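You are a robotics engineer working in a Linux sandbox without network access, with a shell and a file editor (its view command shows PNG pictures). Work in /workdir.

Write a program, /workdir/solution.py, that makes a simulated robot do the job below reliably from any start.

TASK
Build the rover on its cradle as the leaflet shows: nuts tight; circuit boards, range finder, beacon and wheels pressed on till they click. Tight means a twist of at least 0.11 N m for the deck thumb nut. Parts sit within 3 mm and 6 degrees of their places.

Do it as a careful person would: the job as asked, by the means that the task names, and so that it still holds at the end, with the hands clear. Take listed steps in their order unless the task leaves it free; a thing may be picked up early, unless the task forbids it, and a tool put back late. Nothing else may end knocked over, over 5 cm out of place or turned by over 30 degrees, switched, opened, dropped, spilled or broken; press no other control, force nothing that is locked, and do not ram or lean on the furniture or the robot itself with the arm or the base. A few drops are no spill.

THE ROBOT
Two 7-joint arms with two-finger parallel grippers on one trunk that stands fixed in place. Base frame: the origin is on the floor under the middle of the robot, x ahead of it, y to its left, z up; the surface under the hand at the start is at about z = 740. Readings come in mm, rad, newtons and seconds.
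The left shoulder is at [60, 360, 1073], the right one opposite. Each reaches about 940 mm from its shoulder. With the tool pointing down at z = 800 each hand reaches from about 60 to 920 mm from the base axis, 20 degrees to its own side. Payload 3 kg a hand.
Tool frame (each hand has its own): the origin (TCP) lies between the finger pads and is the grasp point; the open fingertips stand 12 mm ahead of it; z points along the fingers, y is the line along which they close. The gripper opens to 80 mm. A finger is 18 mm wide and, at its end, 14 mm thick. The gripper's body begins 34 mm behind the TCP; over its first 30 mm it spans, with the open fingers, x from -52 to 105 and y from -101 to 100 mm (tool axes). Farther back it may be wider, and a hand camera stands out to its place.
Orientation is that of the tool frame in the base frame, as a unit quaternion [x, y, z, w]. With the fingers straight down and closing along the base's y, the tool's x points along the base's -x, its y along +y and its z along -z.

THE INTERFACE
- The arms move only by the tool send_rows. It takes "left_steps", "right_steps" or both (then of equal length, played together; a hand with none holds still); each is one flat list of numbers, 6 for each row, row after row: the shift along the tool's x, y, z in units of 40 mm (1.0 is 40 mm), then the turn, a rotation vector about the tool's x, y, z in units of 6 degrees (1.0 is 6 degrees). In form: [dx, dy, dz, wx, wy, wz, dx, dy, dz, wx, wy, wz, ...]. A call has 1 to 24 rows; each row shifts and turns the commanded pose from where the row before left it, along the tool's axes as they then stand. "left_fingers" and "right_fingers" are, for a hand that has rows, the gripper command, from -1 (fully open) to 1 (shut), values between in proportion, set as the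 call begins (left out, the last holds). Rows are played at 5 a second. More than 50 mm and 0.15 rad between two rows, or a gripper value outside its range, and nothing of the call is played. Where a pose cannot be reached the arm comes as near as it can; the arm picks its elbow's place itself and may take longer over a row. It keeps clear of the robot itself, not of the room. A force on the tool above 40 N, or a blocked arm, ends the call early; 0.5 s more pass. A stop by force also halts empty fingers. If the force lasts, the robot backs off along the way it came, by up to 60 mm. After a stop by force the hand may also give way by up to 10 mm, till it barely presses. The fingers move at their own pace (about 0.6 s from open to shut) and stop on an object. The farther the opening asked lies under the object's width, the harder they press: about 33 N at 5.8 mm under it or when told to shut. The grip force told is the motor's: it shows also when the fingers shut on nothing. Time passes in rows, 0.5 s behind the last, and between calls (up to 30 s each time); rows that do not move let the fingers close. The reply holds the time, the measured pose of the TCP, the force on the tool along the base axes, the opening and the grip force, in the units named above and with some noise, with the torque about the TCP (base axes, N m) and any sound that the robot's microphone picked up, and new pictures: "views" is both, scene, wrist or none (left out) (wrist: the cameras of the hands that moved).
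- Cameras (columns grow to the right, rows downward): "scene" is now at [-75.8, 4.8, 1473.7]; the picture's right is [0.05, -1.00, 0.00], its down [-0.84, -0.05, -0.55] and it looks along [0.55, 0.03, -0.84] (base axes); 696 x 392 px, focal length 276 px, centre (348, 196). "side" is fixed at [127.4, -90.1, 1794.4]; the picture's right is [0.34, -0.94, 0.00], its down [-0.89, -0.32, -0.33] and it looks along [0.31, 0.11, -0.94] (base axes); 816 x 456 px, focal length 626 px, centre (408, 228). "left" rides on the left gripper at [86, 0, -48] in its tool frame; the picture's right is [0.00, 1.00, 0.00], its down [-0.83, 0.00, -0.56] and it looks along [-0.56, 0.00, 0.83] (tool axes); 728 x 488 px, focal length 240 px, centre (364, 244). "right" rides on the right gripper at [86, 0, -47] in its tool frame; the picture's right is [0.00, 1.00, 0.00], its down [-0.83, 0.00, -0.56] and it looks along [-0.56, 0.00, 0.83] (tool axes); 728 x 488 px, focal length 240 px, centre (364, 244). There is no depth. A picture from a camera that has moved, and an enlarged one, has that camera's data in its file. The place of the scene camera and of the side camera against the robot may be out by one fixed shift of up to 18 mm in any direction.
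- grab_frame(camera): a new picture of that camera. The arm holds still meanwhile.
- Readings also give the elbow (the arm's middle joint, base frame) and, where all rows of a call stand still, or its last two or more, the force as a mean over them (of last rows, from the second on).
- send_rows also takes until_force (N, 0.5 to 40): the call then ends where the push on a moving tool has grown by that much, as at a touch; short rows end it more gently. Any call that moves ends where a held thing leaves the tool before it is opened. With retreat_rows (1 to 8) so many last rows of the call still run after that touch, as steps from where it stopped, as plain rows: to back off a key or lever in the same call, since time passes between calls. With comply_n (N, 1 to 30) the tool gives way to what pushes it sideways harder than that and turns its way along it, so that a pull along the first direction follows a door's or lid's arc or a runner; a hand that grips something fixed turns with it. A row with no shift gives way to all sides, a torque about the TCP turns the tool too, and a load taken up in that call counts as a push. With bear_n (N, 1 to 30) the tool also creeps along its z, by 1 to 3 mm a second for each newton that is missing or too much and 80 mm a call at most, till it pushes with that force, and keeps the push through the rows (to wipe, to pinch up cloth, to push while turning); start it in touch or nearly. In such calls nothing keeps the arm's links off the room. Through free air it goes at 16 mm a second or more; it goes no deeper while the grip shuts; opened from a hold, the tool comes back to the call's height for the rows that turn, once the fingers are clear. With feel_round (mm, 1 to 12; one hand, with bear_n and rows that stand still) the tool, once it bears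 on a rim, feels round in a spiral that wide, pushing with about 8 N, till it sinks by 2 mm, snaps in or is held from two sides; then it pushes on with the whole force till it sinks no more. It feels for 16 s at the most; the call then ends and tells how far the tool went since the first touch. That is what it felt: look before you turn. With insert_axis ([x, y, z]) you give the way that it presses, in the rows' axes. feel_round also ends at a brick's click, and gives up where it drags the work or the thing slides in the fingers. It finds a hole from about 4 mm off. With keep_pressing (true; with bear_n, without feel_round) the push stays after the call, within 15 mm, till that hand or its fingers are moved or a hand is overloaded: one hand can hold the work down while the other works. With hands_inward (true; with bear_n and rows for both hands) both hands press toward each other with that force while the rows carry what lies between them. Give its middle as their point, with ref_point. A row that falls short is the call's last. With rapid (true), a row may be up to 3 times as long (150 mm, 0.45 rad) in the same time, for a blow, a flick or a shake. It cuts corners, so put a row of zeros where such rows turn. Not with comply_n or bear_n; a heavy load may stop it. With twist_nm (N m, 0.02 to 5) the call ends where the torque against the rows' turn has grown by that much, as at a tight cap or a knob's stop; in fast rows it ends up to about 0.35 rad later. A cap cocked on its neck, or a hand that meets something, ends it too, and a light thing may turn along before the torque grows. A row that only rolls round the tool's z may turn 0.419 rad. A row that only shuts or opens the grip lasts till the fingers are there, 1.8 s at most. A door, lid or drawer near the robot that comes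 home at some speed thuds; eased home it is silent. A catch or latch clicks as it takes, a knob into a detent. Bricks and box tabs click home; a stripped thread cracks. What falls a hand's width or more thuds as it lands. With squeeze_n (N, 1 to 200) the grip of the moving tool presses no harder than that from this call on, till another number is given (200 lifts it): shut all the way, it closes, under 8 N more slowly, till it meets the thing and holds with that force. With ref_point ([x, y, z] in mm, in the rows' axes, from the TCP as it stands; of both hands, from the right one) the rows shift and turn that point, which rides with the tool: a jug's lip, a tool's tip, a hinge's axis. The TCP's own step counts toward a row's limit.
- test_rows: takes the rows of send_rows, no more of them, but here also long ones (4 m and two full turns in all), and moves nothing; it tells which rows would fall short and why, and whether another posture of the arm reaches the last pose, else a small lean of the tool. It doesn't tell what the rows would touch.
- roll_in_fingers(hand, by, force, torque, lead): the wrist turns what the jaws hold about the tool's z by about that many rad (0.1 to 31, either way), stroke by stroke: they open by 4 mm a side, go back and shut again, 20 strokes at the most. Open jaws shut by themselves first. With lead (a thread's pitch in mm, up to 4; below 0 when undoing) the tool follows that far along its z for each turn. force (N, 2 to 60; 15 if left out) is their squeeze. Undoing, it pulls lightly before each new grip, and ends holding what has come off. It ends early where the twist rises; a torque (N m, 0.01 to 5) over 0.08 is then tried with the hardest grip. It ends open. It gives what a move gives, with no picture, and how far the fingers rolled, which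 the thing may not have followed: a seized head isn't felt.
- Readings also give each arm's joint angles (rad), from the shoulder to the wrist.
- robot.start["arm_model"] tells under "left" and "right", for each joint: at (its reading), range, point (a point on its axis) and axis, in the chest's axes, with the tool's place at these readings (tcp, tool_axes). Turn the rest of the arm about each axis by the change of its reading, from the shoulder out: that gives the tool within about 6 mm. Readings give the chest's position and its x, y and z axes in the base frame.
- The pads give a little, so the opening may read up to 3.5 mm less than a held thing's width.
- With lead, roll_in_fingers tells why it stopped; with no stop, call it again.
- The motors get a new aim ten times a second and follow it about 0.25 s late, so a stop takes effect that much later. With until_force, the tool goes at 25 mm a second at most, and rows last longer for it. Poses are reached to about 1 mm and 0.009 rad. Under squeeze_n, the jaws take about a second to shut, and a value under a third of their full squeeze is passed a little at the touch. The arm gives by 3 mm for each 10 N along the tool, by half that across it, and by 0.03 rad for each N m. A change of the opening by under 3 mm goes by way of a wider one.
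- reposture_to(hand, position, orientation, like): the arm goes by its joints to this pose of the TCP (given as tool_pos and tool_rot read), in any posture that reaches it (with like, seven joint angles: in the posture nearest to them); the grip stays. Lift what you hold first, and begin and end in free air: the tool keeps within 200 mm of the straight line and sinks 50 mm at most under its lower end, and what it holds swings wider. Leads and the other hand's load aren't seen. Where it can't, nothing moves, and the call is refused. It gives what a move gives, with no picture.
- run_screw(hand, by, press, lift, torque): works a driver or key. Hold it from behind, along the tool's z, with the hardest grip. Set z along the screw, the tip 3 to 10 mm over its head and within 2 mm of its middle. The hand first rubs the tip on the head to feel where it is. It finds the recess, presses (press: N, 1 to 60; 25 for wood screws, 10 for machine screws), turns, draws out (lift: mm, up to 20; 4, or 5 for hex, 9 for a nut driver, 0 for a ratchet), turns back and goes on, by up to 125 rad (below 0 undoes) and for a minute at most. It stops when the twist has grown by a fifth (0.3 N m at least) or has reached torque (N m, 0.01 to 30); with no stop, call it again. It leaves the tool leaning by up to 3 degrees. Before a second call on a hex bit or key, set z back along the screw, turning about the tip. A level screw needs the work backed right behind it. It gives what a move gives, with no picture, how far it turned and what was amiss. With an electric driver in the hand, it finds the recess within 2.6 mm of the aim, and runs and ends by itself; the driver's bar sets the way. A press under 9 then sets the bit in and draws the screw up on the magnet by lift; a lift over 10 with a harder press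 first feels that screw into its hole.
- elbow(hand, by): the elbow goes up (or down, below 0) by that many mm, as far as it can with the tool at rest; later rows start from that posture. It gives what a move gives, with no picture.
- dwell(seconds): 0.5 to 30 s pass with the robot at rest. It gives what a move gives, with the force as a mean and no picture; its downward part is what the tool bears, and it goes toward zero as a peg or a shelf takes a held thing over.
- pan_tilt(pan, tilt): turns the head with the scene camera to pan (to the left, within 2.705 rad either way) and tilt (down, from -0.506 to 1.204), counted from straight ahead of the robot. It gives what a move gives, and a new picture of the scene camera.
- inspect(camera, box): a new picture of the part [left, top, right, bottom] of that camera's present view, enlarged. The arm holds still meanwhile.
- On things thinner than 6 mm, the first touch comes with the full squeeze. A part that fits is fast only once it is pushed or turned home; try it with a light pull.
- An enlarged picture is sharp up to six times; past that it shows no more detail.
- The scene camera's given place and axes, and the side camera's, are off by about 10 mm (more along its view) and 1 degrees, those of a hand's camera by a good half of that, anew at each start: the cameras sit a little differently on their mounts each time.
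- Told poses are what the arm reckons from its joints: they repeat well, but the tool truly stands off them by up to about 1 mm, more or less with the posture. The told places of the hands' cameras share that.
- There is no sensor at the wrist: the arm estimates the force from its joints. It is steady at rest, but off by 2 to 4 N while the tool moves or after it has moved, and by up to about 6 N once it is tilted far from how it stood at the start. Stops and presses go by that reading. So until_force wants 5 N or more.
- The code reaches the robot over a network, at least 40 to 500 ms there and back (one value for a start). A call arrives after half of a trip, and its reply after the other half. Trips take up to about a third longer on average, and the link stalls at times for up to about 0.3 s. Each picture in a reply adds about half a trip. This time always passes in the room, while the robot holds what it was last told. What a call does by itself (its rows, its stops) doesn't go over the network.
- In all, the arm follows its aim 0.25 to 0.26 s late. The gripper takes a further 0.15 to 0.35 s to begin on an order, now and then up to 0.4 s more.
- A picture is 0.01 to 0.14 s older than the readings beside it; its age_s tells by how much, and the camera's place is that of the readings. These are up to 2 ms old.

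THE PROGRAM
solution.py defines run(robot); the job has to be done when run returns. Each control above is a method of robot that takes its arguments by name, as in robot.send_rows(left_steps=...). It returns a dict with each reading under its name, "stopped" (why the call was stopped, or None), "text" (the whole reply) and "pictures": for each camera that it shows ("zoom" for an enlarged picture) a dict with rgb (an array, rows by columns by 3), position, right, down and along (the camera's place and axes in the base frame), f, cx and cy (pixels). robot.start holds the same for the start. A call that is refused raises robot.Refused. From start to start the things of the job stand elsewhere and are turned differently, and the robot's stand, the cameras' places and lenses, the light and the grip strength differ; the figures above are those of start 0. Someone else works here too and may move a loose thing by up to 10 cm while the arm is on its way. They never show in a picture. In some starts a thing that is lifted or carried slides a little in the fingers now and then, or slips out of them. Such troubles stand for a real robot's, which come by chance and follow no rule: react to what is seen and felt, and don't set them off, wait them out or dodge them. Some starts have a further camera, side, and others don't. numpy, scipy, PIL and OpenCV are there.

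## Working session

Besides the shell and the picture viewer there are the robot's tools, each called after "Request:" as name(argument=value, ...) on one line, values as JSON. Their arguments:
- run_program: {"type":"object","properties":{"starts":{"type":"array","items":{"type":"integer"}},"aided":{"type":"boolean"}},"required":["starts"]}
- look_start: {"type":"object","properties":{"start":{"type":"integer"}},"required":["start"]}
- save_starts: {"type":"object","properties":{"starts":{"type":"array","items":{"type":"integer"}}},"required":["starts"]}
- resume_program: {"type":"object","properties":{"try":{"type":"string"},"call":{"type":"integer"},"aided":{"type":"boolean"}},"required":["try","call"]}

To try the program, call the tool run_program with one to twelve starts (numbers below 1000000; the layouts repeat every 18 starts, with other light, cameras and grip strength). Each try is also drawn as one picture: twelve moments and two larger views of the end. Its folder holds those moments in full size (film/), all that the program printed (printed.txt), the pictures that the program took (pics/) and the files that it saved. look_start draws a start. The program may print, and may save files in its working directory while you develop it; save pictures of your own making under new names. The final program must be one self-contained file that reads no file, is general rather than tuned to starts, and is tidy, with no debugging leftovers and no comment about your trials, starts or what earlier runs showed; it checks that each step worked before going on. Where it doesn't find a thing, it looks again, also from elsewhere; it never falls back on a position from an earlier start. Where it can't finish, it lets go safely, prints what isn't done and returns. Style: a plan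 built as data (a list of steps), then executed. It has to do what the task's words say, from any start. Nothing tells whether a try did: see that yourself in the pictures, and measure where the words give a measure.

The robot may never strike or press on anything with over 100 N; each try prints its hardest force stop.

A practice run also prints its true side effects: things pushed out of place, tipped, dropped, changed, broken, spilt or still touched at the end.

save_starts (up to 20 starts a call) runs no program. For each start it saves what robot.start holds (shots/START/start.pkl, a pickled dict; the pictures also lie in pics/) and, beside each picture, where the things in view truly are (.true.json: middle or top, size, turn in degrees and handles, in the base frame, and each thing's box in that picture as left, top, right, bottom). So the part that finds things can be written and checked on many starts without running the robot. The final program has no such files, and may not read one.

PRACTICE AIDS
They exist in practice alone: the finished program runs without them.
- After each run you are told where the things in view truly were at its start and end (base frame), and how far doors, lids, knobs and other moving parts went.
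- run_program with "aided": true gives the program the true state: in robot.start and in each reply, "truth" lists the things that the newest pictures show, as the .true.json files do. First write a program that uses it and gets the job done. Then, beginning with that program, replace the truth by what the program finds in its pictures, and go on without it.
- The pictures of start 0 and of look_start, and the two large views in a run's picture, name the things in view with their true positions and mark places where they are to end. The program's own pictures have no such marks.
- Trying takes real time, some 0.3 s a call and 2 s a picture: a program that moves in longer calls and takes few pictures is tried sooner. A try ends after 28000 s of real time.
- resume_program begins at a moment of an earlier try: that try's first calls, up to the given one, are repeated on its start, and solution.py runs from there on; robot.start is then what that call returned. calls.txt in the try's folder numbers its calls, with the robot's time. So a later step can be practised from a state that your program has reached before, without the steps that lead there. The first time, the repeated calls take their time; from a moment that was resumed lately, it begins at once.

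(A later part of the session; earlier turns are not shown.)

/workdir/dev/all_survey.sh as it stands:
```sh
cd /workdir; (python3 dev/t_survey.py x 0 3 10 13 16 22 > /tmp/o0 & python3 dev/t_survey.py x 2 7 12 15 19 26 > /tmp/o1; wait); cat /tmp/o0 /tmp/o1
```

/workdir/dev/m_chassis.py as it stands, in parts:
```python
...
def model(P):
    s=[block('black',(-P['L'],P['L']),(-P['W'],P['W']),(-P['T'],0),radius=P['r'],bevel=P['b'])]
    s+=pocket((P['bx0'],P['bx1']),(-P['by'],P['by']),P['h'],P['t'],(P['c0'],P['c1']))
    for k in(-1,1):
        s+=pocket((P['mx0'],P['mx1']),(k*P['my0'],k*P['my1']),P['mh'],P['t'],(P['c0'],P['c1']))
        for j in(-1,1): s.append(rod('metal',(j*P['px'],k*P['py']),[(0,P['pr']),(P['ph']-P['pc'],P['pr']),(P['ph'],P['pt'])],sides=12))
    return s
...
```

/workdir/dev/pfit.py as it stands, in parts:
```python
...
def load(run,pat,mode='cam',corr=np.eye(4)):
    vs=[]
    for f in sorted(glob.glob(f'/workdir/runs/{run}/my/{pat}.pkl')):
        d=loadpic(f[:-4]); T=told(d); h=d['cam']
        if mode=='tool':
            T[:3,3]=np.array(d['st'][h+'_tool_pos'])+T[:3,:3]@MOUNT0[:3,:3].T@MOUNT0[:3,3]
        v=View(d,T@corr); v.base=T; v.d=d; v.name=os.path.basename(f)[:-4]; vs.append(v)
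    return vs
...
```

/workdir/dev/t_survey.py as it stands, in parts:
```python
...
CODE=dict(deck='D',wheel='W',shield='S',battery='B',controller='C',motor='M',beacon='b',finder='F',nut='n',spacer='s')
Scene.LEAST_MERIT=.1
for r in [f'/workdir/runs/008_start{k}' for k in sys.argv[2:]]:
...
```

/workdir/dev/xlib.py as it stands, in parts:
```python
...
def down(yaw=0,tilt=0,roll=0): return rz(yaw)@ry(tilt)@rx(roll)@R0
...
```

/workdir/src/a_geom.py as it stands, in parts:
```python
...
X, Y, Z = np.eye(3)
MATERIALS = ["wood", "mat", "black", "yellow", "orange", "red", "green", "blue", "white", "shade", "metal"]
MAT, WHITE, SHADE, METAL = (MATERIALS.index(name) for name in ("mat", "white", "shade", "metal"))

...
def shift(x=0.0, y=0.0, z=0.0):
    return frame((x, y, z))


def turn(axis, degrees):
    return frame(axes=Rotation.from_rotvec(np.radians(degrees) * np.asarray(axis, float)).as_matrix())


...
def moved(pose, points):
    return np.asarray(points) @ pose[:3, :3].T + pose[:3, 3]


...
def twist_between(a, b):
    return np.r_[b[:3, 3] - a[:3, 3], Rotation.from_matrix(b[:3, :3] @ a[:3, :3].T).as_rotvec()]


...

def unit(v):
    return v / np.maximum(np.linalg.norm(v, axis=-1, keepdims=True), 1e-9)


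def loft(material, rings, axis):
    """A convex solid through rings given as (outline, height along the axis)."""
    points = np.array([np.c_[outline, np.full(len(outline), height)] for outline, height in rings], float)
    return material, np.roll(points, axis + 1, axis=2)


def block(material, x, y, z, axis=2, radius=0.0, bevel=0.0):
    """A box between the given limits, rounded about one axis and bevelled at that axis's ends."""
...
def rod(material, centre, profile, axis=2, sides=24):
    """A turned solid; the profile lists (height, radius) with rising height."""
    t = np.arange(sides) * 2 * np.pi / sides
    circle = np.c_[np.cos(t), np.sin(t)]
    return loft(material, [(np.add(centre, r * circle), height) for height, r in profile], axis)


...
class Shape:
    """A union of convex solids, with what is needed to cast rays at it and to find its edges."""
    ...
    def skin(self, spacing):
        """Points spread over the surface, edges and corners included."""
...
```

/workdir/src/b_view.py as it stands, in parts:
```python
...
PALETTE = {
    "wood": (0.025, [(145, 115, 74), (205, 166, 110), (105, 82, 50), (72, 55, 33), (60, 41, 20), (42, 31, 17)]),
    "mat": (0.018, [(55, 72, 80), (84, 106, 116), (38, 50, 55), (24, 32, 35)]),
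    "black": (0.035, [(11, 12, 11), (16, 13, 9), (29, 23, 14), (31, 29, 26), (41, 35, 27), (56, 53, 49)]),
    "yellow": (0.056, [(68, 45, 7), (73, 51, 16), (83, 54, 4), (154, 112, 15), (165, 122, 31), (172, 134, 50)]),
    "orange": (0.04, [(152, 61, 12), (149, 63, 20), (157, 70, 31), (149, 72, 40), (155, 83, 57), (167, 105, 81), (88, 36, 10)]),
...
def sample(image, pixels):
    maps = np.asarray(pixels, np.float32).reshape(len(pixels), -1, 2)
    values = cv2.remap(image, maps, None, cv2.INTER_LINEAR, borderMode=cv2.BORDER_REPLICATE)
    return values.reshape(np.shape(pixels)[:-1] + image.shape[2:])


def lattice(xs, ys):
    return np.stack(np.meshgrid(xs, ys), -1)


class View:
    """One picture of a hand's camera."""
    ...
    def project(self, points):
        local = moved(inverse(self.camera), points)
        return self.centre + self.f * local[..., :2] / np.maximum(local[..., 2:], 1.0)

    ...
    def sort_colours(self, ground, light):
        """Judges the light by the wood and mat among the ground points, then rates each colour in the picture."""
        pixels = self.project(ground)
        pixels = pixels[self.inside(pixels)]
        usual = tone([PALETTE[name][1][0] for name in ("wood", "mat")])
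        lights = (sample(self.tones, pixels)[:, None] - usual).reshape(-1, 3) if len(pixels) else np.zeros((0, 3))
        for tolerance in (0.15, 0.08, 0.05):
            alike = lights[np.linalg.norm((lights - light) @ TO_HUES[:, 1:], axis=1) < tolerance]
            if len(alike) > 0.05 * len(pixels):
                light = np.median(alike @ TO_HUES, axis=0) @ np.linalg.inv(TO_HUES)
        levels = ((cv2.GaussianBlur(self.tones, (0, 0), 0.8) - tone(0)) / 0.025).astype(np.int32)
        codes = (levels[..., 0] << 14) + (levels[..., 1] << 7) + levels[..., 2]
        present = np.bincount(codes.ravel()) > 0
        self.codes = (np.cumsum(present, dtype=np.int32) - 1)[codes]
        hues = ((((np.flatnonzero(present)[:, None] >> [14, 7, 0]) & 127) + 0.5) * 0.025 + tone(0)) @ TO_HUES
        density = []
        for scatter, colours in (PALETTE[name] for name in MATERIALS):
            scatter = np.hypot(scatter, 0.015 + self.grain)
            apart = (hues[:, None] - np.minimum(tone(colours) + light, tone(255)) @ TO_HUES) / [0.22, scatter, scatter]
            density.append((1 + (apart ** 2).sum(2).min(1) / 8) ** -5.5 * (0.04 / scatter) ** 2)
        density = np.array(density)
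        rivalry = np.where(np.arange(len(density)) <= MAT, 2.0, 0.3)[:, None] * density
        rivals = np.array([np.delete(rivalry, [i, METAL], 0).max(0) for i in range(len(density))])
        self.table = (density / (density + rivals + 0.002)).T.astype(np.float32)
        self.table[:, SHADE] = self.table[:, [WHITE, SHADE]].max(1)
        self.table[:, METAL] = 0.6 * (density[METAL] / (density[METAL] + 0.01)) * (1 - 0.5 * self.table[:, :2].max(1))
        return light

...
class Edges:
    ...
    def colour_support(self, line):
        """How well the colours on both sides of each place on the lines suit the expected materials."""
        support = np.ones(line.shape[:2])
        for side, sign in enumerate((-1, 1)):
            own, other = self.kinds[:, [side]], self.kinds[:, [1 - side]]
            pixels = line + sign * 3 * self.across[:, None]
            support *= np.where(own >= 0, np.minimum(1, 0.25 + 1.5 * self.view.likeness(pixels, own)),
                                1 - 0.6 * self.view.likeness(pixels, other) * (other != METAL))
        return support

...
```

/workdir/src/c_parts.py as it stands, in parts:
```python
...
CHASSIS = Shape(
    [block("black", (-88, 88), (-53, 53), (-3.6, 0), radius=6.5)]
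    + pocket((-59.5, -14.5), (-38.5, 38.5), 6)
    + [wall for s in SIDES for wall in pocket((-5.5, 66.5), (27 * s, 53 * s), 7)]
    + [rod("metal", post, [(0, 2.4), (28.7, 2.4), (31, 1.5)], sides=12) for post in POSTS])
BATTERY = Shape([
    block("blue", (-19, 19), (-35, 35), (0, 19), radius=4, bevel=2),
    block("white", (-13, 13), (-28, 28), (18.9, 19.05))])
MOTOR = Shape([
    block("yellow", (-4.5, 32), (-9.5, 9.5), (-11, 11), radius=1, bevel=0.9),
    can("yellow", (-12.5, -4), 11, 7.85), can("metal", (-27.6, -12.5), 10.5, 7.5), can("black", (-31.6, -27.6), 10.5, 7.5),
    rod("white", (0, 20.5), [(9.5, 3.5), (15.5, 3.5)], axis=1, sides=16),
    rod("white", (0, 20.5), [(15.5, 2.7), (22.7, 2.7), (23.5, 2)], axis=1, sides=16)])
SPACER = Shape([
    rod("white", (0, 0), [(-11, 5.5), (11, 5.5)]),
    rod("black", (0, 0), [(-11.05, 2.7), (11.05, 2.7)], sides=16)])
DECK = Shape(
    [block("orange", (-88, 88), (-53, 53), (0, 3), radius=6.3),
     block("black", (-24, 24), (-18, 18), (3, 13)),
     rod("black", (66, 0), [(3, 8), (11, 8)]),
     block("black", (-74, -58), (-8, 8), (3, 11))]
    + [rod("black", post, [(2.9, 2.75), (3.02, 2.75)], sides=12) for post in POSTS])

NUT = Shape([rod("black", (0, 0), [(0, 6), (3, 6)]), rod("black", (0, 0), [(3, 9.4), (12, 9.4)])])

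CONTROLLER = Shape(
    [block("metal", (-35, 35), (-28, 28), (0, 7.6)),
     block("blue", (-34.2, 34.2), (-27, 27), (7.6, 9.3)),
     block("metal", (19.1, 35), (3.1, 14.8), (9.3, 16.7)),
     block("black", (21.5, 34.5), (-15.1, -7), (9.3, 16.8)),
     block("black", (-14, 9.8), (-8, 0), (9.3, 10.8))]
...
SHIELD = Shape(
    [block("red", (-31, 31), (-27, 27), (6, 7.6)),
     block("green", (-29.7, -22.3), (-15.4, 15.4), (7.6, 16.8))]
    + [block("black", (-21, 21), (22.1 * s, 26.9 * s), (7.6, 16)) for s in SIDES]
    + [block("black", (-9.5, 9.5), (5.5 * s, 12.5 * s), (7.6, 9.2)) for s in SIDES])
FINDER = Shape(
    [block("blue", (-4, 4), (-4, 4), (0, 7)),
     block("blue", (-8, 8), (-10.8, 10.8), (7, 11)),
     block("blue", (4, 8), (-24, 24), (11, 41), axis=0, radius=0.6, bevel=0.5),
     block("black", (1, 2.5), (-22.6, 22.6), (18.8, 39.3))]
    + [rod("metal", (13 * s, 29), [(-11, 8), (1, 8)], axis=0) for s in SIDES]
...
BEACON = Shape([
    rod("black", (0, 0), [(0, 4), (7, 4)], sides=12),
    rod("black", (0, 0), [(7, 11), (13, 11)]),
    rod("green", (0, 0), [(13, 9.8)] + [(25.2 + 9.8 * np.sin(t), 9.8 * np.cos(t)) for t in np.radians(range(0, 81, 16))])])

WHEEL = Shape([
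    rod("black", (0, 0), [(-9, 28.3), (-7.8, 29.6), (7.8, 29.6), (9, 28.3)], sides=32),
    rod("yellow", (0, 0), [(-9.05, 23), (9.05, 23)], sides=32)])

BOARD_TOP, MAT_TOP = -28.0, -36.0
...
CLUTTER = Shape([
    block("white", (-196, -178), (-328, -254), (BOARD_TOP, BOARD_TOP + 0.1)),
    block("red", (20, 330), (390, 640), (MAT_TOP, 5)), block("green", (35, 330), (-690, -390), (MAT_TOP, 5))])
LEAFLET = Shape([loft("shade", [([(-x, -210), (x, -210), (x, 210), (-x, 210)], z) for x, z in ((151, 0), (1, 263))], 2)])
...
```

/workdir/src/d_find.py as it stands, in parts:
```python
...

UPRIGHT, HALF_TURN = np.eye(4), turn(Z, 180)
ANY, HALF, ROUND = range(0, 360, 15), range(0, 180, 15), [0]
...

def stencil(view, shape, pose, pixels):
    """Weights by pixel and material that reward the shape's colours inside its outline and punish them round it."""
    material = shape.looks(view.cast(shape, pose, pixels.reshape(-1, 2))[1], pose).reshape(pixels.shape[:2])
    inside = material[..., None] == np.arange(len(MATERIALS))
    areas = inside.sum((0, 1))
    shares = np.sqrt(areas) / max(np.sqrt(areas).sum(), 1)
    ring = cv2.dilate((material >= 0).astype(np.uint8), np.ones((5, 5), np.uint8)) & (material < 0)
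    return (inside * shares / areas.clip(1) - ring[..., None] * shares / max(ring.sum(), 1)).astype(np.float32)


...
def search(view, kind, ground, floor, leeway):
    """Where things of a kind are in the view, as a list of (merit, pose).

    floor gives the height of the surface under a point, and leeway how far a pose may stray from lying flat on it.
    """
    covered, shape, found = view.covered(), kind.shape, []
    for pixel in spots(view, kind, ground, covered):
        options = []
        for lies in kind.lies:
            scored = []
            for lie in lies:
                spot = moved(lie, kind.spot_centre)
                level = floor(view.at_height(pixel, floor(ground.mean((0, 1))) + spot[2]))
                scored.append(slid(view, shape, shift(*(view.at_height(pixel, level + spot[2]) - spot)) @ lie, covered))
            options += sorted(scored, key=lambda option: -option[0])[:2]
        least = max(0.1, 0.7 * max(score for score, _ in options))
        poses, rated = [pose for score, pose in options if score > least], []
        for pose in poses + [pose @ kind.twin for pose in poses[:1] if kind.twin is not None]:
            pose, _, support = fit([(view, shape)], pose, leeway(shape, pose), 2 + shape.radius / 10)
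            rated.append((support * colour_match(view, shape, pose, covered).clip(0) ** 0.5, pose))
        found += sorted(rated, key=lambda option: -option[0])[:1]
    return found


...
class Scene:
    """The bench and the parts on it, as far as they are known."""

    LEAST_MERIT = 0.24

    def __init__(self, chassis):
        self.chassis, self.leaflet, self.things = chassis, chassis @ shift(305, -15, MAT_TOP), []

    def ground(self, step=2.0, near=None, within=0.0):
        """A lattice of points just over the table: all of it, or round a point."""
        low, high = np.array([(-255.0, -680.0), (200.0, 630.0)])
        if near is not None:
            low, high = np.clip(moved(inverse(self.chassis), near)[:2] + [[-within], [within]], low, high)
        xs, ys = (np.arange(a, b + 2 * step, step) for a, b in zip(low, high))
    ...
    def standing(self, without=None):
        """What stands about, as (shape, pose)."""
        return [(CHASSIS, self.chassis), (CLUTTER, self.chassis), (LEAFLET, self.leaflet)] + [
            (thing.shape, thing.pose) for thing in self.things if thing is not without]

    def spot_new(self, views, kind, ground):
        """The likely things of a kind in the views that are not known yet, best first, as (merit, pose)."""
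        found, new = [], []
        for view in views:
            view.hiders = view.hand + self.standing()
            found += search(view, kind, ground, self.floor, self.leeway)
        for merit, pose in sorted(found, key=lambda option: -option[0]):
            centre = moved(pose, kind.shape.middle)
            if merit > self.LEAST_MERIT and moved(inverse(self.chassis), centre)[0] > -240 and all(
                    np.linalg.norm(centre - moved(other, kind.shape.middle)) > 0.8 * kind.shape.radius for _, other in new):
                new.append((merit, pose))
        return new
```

View /workdir/v/a.png

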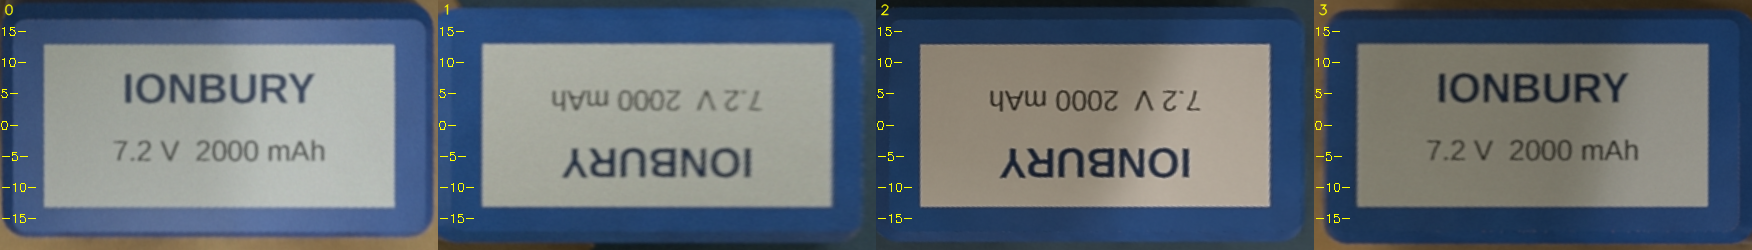

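```bash
cd /workdir; python3 - <<'E'
s=open('src/a_geom.py').read()
s=s.replace('''"white", "shade", "metal"]
MAT, WHITE, SHADE, METAL = (MATERIALS.index(name) for name in ("mat", "white", "shade", "metal"))''','''"white", "shade", "metal", "hole"]
MAT, WHITE, SHADE, METAL = (MATERIALS.index(name) for name in ("mat", "white", "shade", "metal"))''')
s=s.replace('''def unit(v):''','''def tilt(pose):
    """How far the pose's z axis leans from the vertical, up or down."""
    return np.degrees(np.arccos(np.minimum(np.abs(pose[..., 2, 2]), 1)))


def unit(v):''')
s=s.replace('''def loft(''','''def lattice(xs, ys):
    return np.stack(np.meshgrid(xs, ys), -1)


def loft(''')
open('src/a_geom.py','w').write(s)
s=open('src/b_view.py').read()
s=s.replace('''def lattice(xs, ys):
    return np.stack(np.meshgrid(xs, ys), -1)


''','')
s=s.replace("(PALETTE[name] for name in MATERIALS)","PALETTE.values()")
s=s.replace('''        self.table = (density / (density + rivals + 0.002)).T.astype(np.float32)
''','''        self.table = np.vstack([density / (density + rivals + 0.002), np.full(len(hues), 0.5)]).T.astype(np.float32)
''')
s=s.replace("* (other != METAL))","* (other < METAL))")
open('src/b_view.py','w').write(s)
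s=open('src/c_parts.py').read()
s=s.replace('''    block("white", (-196, -178), (-328, -254), (BOARD_TOP, BOARD_TOP + 0.1)),
''','')
s=s.replace('''NUT = Shape([rod("black", (0, 0), [(0, 6), (3, 6)]), rod("black", (0, 0), [(3, 9.4), (12, 9.4)])])''','''NUT = Shape([
    rod("black", (0, 0), [(0, 6), (3, 6)]),
    rod("black", (0, 0), [(3, 9.4), (12, 9.4)]),
    rod("hole", (0, 0), [(-0.03, 2.7), (12.03, 2.7)], sides=16)])''')
s=s.replace('[rod("black", post, [(2.9, 2.75)','[rod("hole", post, [(2.9, 2.75)')
s=s.replace('''WHEEL = Shape([
    rod("black", (0, 0), [(-9, 28.3), (-7.8, 29.6), (7.8, 29.6), (9, 28.3)], sides=32),
    rod("yellow", (0, 0), [(-9.05, 23), (9.05, 23)], sides=32)])''','''WHEEL = Shape([
    rod("black", (0, 0), [(-9, 28.3), (-7.8, 29.6), (7.8, 29.6), (9, 28.3)], sides=32),
    rod("yellow", (0, 0), [(-9.05, 23), (9.05, 23)], sides=32)])''')
open('src/c_parts.py','w').write(s)

s=open('src/d_find.py').read()
a=s.index("UPRIGHT, HALF_TURN"); b=s.index("def stencil")
s=s[:a]+'''UPRIGHT, HALF_TURN, UPSIDE_DOWN = np.eye(4), turn(Z, 180), turn(X, 180)
ANY, HALF, ONE = range(0, 360, 15), range(0, 180, 15), [0]


class Kind:
    """A sort of part.

    lies: the ways it may rest, each with the headings to try. twin: a turn that is easily mistaken, and mark: points
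    that are darker than their twins. holds: where it may be gripped, as (frame with the fingers closing along y and
    coming down its z, width, how far the TCP may stay above it). spins: the turns that leave it the same.
    """

    def __init__(self, name, count, shape, colour, lies, holds=(), spins=(UPRIGHT,), twin=None, mark=None, least_merit=0.22):
        self.name, self.count, self.shape, self.colour = name, count, shape, MATERIALS.index(colour)
        self.holds, self.spins, self.twin, self.mark, self.least_merit = holds, np.array(spins), twin, mark, least_merit
        self.lies = [[shift(z=-moved(lie, shape.corners)[:, 2].min()) @ turn(Z, yaw) @ lie for yaw in yaws] for lie, yaws in lies]
        telling = np.vstack([rings.reshape(-1, 3) for material, rings in shape.solids if material == colour])
        self.spot_centre = (telling.min(0) + telling.max(0)) / 2
        self.spot_radius = np.prod(np.sort(np.ptp(telling, axis=0))[1:]) ** 0.5 / 2
        self.round, self.skin = len(spins) > 2, shape.skin(6.0)

    def aligned(self, pose, model):
        """The same placing, spun to be most like the model pose."""
        poses = pose @ self.spins
        pose = poses[(poses[:, :3, :3] * model[:3, :3]).sum((1, 2)).argmax()]
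        if self.round:
            pose = pose @ turn(Z, np.degrees(twist_between(pose, model)[3:] @ pose[:3, 2]))
        return pose


ROUND = [turn(Z, yaw) for yaw in ANY]
ACROSS = turn(Z, 90)
FRAME = Kind("chassis", 1, CHASSIS, "black", [(UPRIGHT, range(-30, 31, 10))])
KINDS = {kind.name: kind for kind in (
    Kind("deck", 1, DECK, "orange", [(UPRIGHT, range(0, 180, 10))], twin=HALF_TURN,
         holds=[(shift(z=8), 36, [8.6]), (shift(z=8) @ ACROSS, 48, [8.6])]),
    Kind("wheel", 2, WHEEL, "black", [(turn(X, 90), HALF), (UPRIGHT, ONE)], spins=ROUND,
         holds=[(turn(Y, 90), 59, [3])]),
    Kind("shield", 1, SHIELD, "red", [(UPRIGHT, ANY)], holds=[(shift(z=12), 54, [7.6])]),
    Kind("battery", 1, BATTERY, "blue", [(UPRIGHT, HALF)], twin=HALF_TURN,
         mark=np.insert(lattice(np.arange(4, 8.1), np.arange(-14, 14.1, 0.5)), 2, 19, axis=2),
         holds=[(shift(z=12) @ ACROSS, 38, [8.5, 11])]),
    Kind("controller", 1, CONTROLLER, "blue", [(UPRIGHT, ANY)], twin=HALF_TURN, holds=[(shift(-3, 0, 6), 56, [8.2, 10])]),
    Kind("motor", 2, MOTOR, "yellow", [(turn(X, roll), ANY) for roll in (0, 90, 180)],
         holds=[(side @ shift(5, 0, 2), 19, [8.4, 11]) for side in (UPRIGHT, UPSIDE_DOWN)]),
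    Kind("beacon", 1, BEACON, "green", [(UPRIGHT, ONE), (turn(Y, 93), ANY)], spins=ROUND, holds=[(shift(z=10), 22, [8, 11])]),
    Kind("finder", 1, FINDER, "blue", [(turn(Y, pitch), ANY) for pitch in (0, 90, -85)],
         holds=[(shift(-1.5, 0, 29) @ ACROSS, 19, [2]), (shift(6, 0, 26), 48, [3, 7, 11])]),
    Kind("nut", 4, NUT, "black", [(UPRIGHT, ONE), (UPSIDE_DOWN, ONE), (turn(Y, 90), range(0, 360, 30))], spins=ROUND,
         holds=[(shift(z=7.5), 19, [7.5, 10.5])], least_merit=0.35),
    Kind("spacer", 4, SPACER, "white", [(UPRIGHT, ONE), (turn(Y, 90), HALF)], spins=ROUND + [UPSIDE_DOWN @ spin for spin in ROUND],
         holds=[(UPRIGHT, 11, [11, 13])], least_merit=0.33))}


'''+s[b:]
s=s.replace('''        found += sorted(rated, key=lambda option: -option[0])[:1]
    return found
''','''        if rated:
            merit, pose = max(rated, key=lambda option: option[0])
            if kind.mark is not None:
                pose = min(pose, pose @ kind.twin, key=lambda way: sample(view.tones, view.project(moved(way, kind.mark))).mean())
            found.append((merit, pose))
    return found
''')
s=s.replace('''    LEAST_MERIT = 0.24

''','').replace("merit > self.LEAST_MERIT","merit > kind.least_merit")
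s=s.replace('''    def spot_new(self, views, kind, ground):
        """The likely things of a kind in the views that are not known yet, best first, as (merit, pose)."""''','''    def spot(self, views, kind, ground, without=None):
        """The likely things of a kind in the views, other than the known ones, best first, as (merit, pose)."""''').replace("view.hand + self.standing()","view.hand + self.standing(without)")
open('src/d_find.py','w').write(s)
s=open('dev/t_survey.py').read()
s=s.replace("Scene.LEAST_MERIT=.1","for k in KINDS.values(): k.least_merit=.1").replace("spot_new","spot")
open('dev/t_survey.py','w').write(s)
E
bash dev/all_survey.sh
```

```text
_start0 17s  D 59 W 43 42 S 42[5mm][8deg] B 40[7mm](20) C 46[4mm] M 53 50[4mm] b 45 F 49(14) n 50 49 48 47(22) s 58 54 51 51(34)
_start3 17s  D 60 W 44 43 S 54 B 54(18) C 50[6mm] M 53 51 b 34 F 27[6mm] n 55 55 53 52(32) s 57 53 53 50[7mm](30)
start10 14s  D 59 W 45 41(13) S 50 B 51(12) C 43 M 53 51 b 40 F 35[4mm] n 53 53 51 50(20) s 56 53 51 50(31)
start13 18s  D 62 W 45 44(10) S 58 B 59(19) C 50 M 52 52 b 43 F 38 n 56 54 52 43[5mm][115deg](26) s 59 56 56 55(30)
start16 16s  D 60 W 45 44(14) S 51 B 74(18) C 47 M 53 51 b 40 F 30 n 54[24deg] 54 53[5mm] 50(30) s 54[4mm] 51 49 46(34)
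start22 15s  D 59 W 46 43(13) S 52 B 36[6mm](17) C 41 M 51 48[5mm] b 37 F 32(10) n 55 51 50 49(23) s 52 49[5mm] 44 42[9deg](28)
_start2 19s  D 59 W 44 43(20) S 44 B 56(20) C 43(11) M 51 50[4mm] b 35 F 42 n 57 57 49 45(24) s 49 43 41 40(33)
_start7 16s  D 62 W 46 43 S 49 B 41(18) C 40[5mm] M 51 51 b 40 F 35 n 55 54 53 52(31) s 50 49 48 46[8mm](32)
start12 17s  D 59 W 44 43(15) S 47 B 52(15) C 38 M 53 49 b 37 F 33 n 55 54 52 50(30) s 56 53 51 51(29)
start15 14s  D 65 W 46 46(15) S 57 B 61(19) C 44 M 56 50 b 40 F 55 n 53 50 50 48(19) s 61[4mm] 59 58 56(28)
start19 15s  D 60 W 46 45(11) S 44 B 47(17) C 47 M 53 50[7deg] b 41 F 34 n 56 54 51 50(26) s 58 57 55 53(33)
start26 15s  D 63 W 44 43 S 54 B 62(10) C 38 M 54 48 b 42 F 25 n 55 54 52 52(23) s 60 52 50 42(32)
```

```bash
cd /workdir; df -h . | tail -1; du -sh runs; ls runs/008_start2/pics | head -5; python3 - <<'E'
import pickle
d=pickle.load(open('shots/2/start.pkl','rb')); print(d.keys()); print(d['text'][:1500] if 'text' in d else '')
E
grep -rh -i -m2 "sound\|heard" runs/007_start23/*.txt | head -5
```

```text
/dev/vda        252G  2.4G   79G   3% /
742M	runs
000_left.json
000_left.png
000_right.json
000_right.png
000_scene.json
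dict_keys(['stopped', 'text', 'clock', 'left_tool_pos', 'left_tool_rot', 'left_contact_force', 'left_wrist_torque', 'left_gripper_width', 'left_grasp_force', 'left_joint angles', 'left_elbow', 'right_tool_pos', 'right_tool_rot', 'right_contact_force', 'right_wrist_torque', 'right_gripper_width', 'right_grasp_force', 'right_joint angles', 'right_elbow', 'chest position', 'chest axes', 'head pan, tilt', 'pictures', 'arm_model'])
clock: 0.0
left_tool_pos: [529.6, 26.2, 1054.6]
left_tool_rot: [-0.001, 1.0, 0.0, 0.0]
left_contact_force: [0.0, 0.0, 0.0]
left_wrist_torque: [0.0, 0.0, 0.0]
left_gripper_width: 80.0
left_grasp_force: 0.1
left_joint angles: [0.492, 0.099, 0.131, 1.986, -0.014, 1.056, 0.63]
left_elbow: [154.0, 297.0, 1379.0]
right_tool_pos: [459.9, -440.4, 1046.9]
right_tool_rot: [-0.001, 1.0, 0.0, 0.0]
right_contact_force: [0.0, 0.0, 0.0]
right_wrist_torque: [0.0, 0.0, 0.0]
right_gripper_width: 80.0
right_grasp_force: 0.0
right_joint angles: [-0.223, -0.398, 0.023, 2.552, 0.01, 0.99, -0.208]
right_elbow: [14.9, -348.0, 1396.0]
chest position: [0.0, 0.1, 1073.0]
chest axes: [[1.0, 0.0004, 0.0], [-0.0004, 1.0, 0.0], [0.0, 0.0, 1.0]]
head pan, tilt: [-0.225, 0.853]
```

```bash
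cd /workdir; ls -la . src dev; wc -l src/*; cat src/a_geom.py
```

```text
.:
total 72
drwxr-xr-x  9 agent agent  4096 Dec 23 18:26 .
drwxr-xr-x 22 root  root   4096 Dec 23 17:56 ..
drwxr-xr-x  2 agent agent  4096 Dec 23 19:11 dev
-rw-r--r--  1 agent agent   847 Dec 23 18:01 mont.py
drwxr-xr-x  2 agent agent  4096 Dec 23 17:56 pics
drwxr-xr-x 32 agent agent  4096 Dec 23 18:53 runs
drwxr-xr-x 20 agent agent  4096 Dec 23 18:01 shots
-rw-r--r--  1 agent agent 29394 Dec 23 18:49 solution.py
drwxr-xr-x  2 agent agent  4096 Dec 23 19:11 src
drwxr-xr-x  3 agent agent  4096 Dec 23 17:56 start0
drwxr-xr-x  2 agent agent  4096 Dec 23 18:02 v

dev:
total 28168
drwxr-xr-x 2 agent agent     4096 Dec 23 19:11 .
drwxr-xr-x 9 agent agent     4096 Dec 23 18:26 ..
-rw-r--r-- 1 agent agent      148 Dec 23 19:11 all_survey.sh
-rw-r--r-- 1 agent agent     1782 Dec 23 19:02 colours.py
-rw-r--r-- 1 agent agent     1972 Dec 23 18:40 corr.pkl
-rw-r--r-- 1 agent agent     2226 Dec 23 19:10 dlib.py
-rw-r--r-- 1 agent agent      921 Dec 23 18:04 e1.py
-rw-r--r-- 1 agent agent     2704 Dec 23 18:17 e2.py
-rw-r--r-- 1 agent agent     1042 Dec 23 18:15 e3.py
-rw-r--r-- 1 agent agent     2862 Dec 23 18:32 e4.py
-rw-r--r-- 1 agent agent     2072 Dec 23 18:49 e5.py
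-rw-r--r-- 1 agent agent     3499 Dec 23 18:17 kin0.py
-rw-r--r-- 1 agent agent     1665 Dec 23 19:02 label.py
-rw-r--r-- 1 agent agent    63156 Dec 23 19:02 labels.pkl
-rw-r--r-- 1 agent agent      894 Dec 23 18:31 layouts.py
-rw-r--r-- 1 agent agent     1803 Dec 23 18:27 m_chassis.py
-rw-r--r-- 1 agent agent     8210 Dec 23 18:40 m_parts.py
-rw-r--r-- 1 agent agent     4425 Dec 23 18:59 mounts.pkl
-rw-r--r-- 1 agent agent 16158367 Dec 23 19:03 norm.pkl
-rw-r--r-- 1 agent agent     1118 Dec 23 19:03 palette.py
-rw-r--r-- 1 agent agent     3960 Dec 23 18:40 pfit.py
-rw-r--r-- 1 agent agent 12517080 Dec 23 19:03 samples.pkl
-rw-r--r-- 1 agent agent      573 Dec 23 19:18 t.py
-rw-r--r-- 1 agent agent     2245 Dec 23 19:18 t_survey.py
-rw-r--r-- 1 agent agent     3501 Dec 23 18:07 xlib.py

src:
total 64
drwxr-xr-x 2 agent agent  4096 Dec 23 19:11 .
drwxr-xr-x 9 agent agent  4096 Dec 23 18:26 ..
-rw-r--r-- 1 agent agent  8828 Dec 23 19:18 a_geom.py
-rw-r--r-- 1 agent agent 13465 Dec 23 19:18 b_view.py
-rw-r--r-- 1 agent agent  6623 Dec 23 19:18 c_parts.py
-rw-r--r-- 1 agent agent 10819 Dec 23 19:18 d_find.py
-rw-r--r-- 1 agent agent  7144 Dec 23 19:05 e_arm.py
  186 src/a_geom.py
  229 src/b_view.py
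  136 src/c_parts.py
  194 src/d_find.py
  139 src/e_arm.py
  884 total
import itertools

import cv2
import numpy as np
from scipy.spatial.transform import Rotation

cv2.setNumThreads(1)

# ----------------------------------------------------------------------------
# Frames and solids (mm and degrees; a pose is a 4 x 4 matrix)
# ----------------------------------------------------------------------------

X, Y, Z = np.eye(3)
MATERIALS = ["wood", "mat", "black", "yellow", "orange", "red", "green", "blue", "white", "shade", "metal", "hole"]
MAT, WHITE, SHADE, METAL = (MATERIALS.index(name) for name in ("mat", "white", "shade", "metal"))


def frame(place=(0, 0, 0), axes=np.eye(3)):
    pose = np.eye(4)
    pose[:3, :3], pose[:3, 3] = axes, place
    return pose


def shift(x=0.0, y=0.0, z=0.0):
    return frame((x, y, z))


def turn(axis, degrees):
    return frame(axes=Rotation.from_rotvec(np.radians(degrees) * np.asarray(axis, float)).as_matrix())


def inverse(pose):
    return frame(-pose[:3, :3].T @ pose[:3, 3], pose[:3, :3].T)


def moved(pose, points):
    return np.asarray(points) @ pose[:3, :3].T + pose[:3, 3]


def nudged(pose, twist):
    """The pose shifted by twist[:3] and turned about its own origin by twist[3:] (rad)."""
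    return frame(pose[:3, 3] + twist[:3], Rotation.from_rotvec(twist[3:]).as_matrix() @ pose[:3, :3])


def twist_between(a, b):
    return np.r_[b[:3, 3] - a[:3, 3], Rotation.from_matrix(b[:3, :3] @ a[:3, :3].T).as_rotvec()]


def gap(a, b):
    """Distance and angle between two poses."""
    twist = twist_between(a, b)
    return np.linalg.norm(twist[:3]), np.degrees(np.linalg.norm(twist[3:]))


def tilt(pose):
    """How far the pose's z axis leans from the vertical, up or down."""
    return np.degrees(np.arccos(np.minimum(np.abs(pose[..., 2, 2]), 1)))


def unit(v):
    return v / np.maximum(np.linalg.norm(v, axis=-1, keepdims=True), 1e-9)


def lattice(xs, ys):
    return np.stack(np.meshgrid(xs, ys), -1)


def loft(material, rings, axis):
    """A convex solid through rings given as (outline, height along the axis)."""
    points = np.array([np.c_[outline, np.full(len(outline), height)] for outline, height in rings], float)
    return material, np.roll(points, axis + 1, axis=2)


def block(material, x, y, z, axis=2, radius=0.0, bevel=0.0):
    """A box between the given limits, rounded about one axis and bevelled at that axis's ends."""
    (a0, a1), (b0, b1), (low, high) = np.roll([sorted(x), sorted(y), sorted(z)], -axis - 1, axis=0)

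    def outline(inset):
        r = max(radius - inset, 0.05) if radius else 0
        k = inset + r
        corners = [(a1 - k, b1 - k), (a0 + k, b1 - k), (a0 + k, b0 + k), (a1 - k, b0 + k)]
        steps = np.linspace(0, 90, 5 if radius > 2.5 else 2) if radius else [0]
        return [(a + r * np.cos(t), b + r * np.sin(t))
                for i, (a, b) in enumerate(corners) for t in np.radians(90 * i + np.array(steps))]

    levels = [(bevel, low), (0, low + bevel), (0, high - bevel), (bevel, high)] if bevel else [(0, low), (0, high)]
    return loft(material, [(outline(inset), height) for inset, height in levels], axis)


def rod(material, centre, profile, axis=2, sides=24):
    """A turned solid; the profile lists (height, radius) with rising height."""
    t = np.arange(sides) * 2 * np.pi / sides
    circle = np.c_[np.cos(t), np.sin(t)]
    return loft(material, [(np.add(centre, r * circle), height) for height, r in profile], axis)


def placed(pose, solids):
    return [(material, moved(pose, rings)) for material, rings in solids]


class Shape:
    """A union of convex solids, with what is needed to cast rays at it and to find its edges."""

    def __init__(self, solids):
        self.solids = solids
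        normals, offsets, materials, ends, faces, self.first = [], [], [], [], [], []
        for material, rings in solids:
            m, n, _ = rings.shape
            ahead = np.roll(rings, -1, axis=1)
            sides = unit(np.cross(ahead[:-1] - rings[:-1], rings[1:] - rings[:-1])).reshape(-1, 3)
            up = unit(np.cross(rings[0], ahead[0]).sum(0))
            normal = np.vstack([sides, -up, up])
            base = len(materials)
            self.first.append(base)
            normals.append(normal)
            offsets.append((rings.reshape(-1, 3) @ normal.T).max(0))
            materials += [MATERIALS.index(material)] * len(normal)
            band = base + np.arange((m - 1) * n).reshape(m - 1, n)
            stack = np.vstack([np.full(n, base + len(sides)), band, np.full(n, base + len(sides) + 1)])
            ends += [np.stack([rings, ahead], 2).reshape(-1, 2, 3), np.stack([rings[:-1], rings[1:]], 2).reshape(-1, 2, 3)]
            faces += [np.stack([stack[:-1], stack[1:]], 2).reshape(-1, 2),
                      np.stack([np.roll(band, 1, axis=1), band], 2).reshape(-1, 2)]
        self.normals, self.offsets = np.vstack(normals), np.concatenate(offsets)
        self.materials, self.ends, self.faces = np.array(materials), np.vstack(ends), np.vstack(faces)
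        self.sharp = (self.normals[self.faces[:, 0]] * self.normals[self.faces[:, 1]]).sum(1) < 0.85
        self.spans = list(zip(self.first, self.first[1:] + [len(materials)]))
        self.hulls = [rings.reshape(-1, 3) for _, rings in solids]
        self.corners = np.vstack(self.hulls)
        self.low, self.high = self.corners.min(0), self.corners.max(0)
        self.middle, self.radius = (self.low + self.high) / 2, np.linalg.norm(self.high - self.low) / 2
        self.centres = np.array([hull.mean(0) for hull in self.hulls])
        self.radii = np.array([np.linalg.norm(hull - hull.mean(0), axis=1).max() for hull in self.hulls])

    def cast(self, origin, rays):
        """For unit rays from one origin: the distance to the first face hit, and that face (-1: none)."""
        depth, face = np.full(len(rays), np.inf), np.full(len(rays), -1)
        toward = self.centres - origin
        passing = (toward @ rays.T).clip(0) ** 2 >= ((toward ** 2).sum(1) - self.radii ** 2)[:, None]
        for solid in np.flatnonzero(passing.any(1)):
            (a, b), near = self.spans[solid], np.flatnonzero(passing[solid])
            slope = rays[near] @ self.normals[a:b].T
            slope[np.abs(slope) < 1e-9] = 1e-9
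            t = (self.offsets[a:b] - self.normals[a:b] @ origin) / slope
            enter = np.where(slope < 0, t, -np.inf)
            which = enter.argmax(1)
            enter = enter[np.arange(len(near)), which]
            hit = (enter > 0) & (enter < np.where(slope > 0, t, np.inf).min(1)) & (enter < depth[near])
            depth[near[hit]], face[near[hit]] = enter[hit], a + which[hit]
        return depth, face

    def looks(self, faces, pose):
        """The material that each face shows (-1: no face). White counts as shade unless it faces up."""
        material = np.where(faces >= 0, self.materials[faces], -1)
        return np.where((material == WHITE) & (self.normals[faces] @ pose[2, :3] < 0.5), SHADE, material)

    def distance(self, points):
        """Roughly how far each point lies outside the shape (below zero: inside)."""
        return np.maximum.reduceat(points @ self.normals.T - self.offsets, self.first, axis=1).min(1)

    def skin(self, spacing):
        """Points spread over the surface, edges and corners included."""
        found = []
        for _, rings in self.solids:
            middles = rings.mean(1, keepdims=True) + np.zeros_like(rings)
            mesh = np.concatenate([middles[:1], rings, middles[-1:]])
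            mesh = np.concatenate([mesh, mesh[:, :1]], 1)
            for axis in (0, 1):
                lengths = np.linalg.norm(np.diff(mesh, axis=axis), axis=2).max(1 - axis)
                at = np.concatenate([i + np.arange(0, 1, spacing / max(d, spacing)) for i, d in enumerate(lengths)])
                at = np.r_[at, len(lengths)]
                mesh = np.apply_along_axis(lambda line: np.interp(at, np.arange(len(line)), line), axis, mesh)
            found.append(mesh.reshape(-1, 3))
        points = np.vstack(found)
        points = points[np.argsort(-np.linalg.norm(points - self.middle, axis=1))]
        return points[np.unique(np.round(points / spacing * 1.3), axis=0, return_index=True)[1]]

    def outline(self, eye, spacing):
        """Points along the silhouettes and creases as seen from the eye, with the edges' directions."""
        front = (self.normals @ eye > self.offsets)[self.faces]
        ends = self.ends[(front[:, 0] != front[:, 1]) | (front[:, 0] & self.sharp)]
        step = ends[:, 1] - ends[:, 0]
        length = np.linalg.norm(np.cross(step, unit(ends[:, 0] - eye)), axis=1) + 1e-9
        total = np.cumsum(length)
        at = np.arange(spacing / 2, total[-1], max(spacing, total[-1] / 1500))
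        i = np.searchsorted(total, at)
        return ends[i, 1] - step[i] * ((total[i] - at) / length[i])[:, None], unit(step[i])
```

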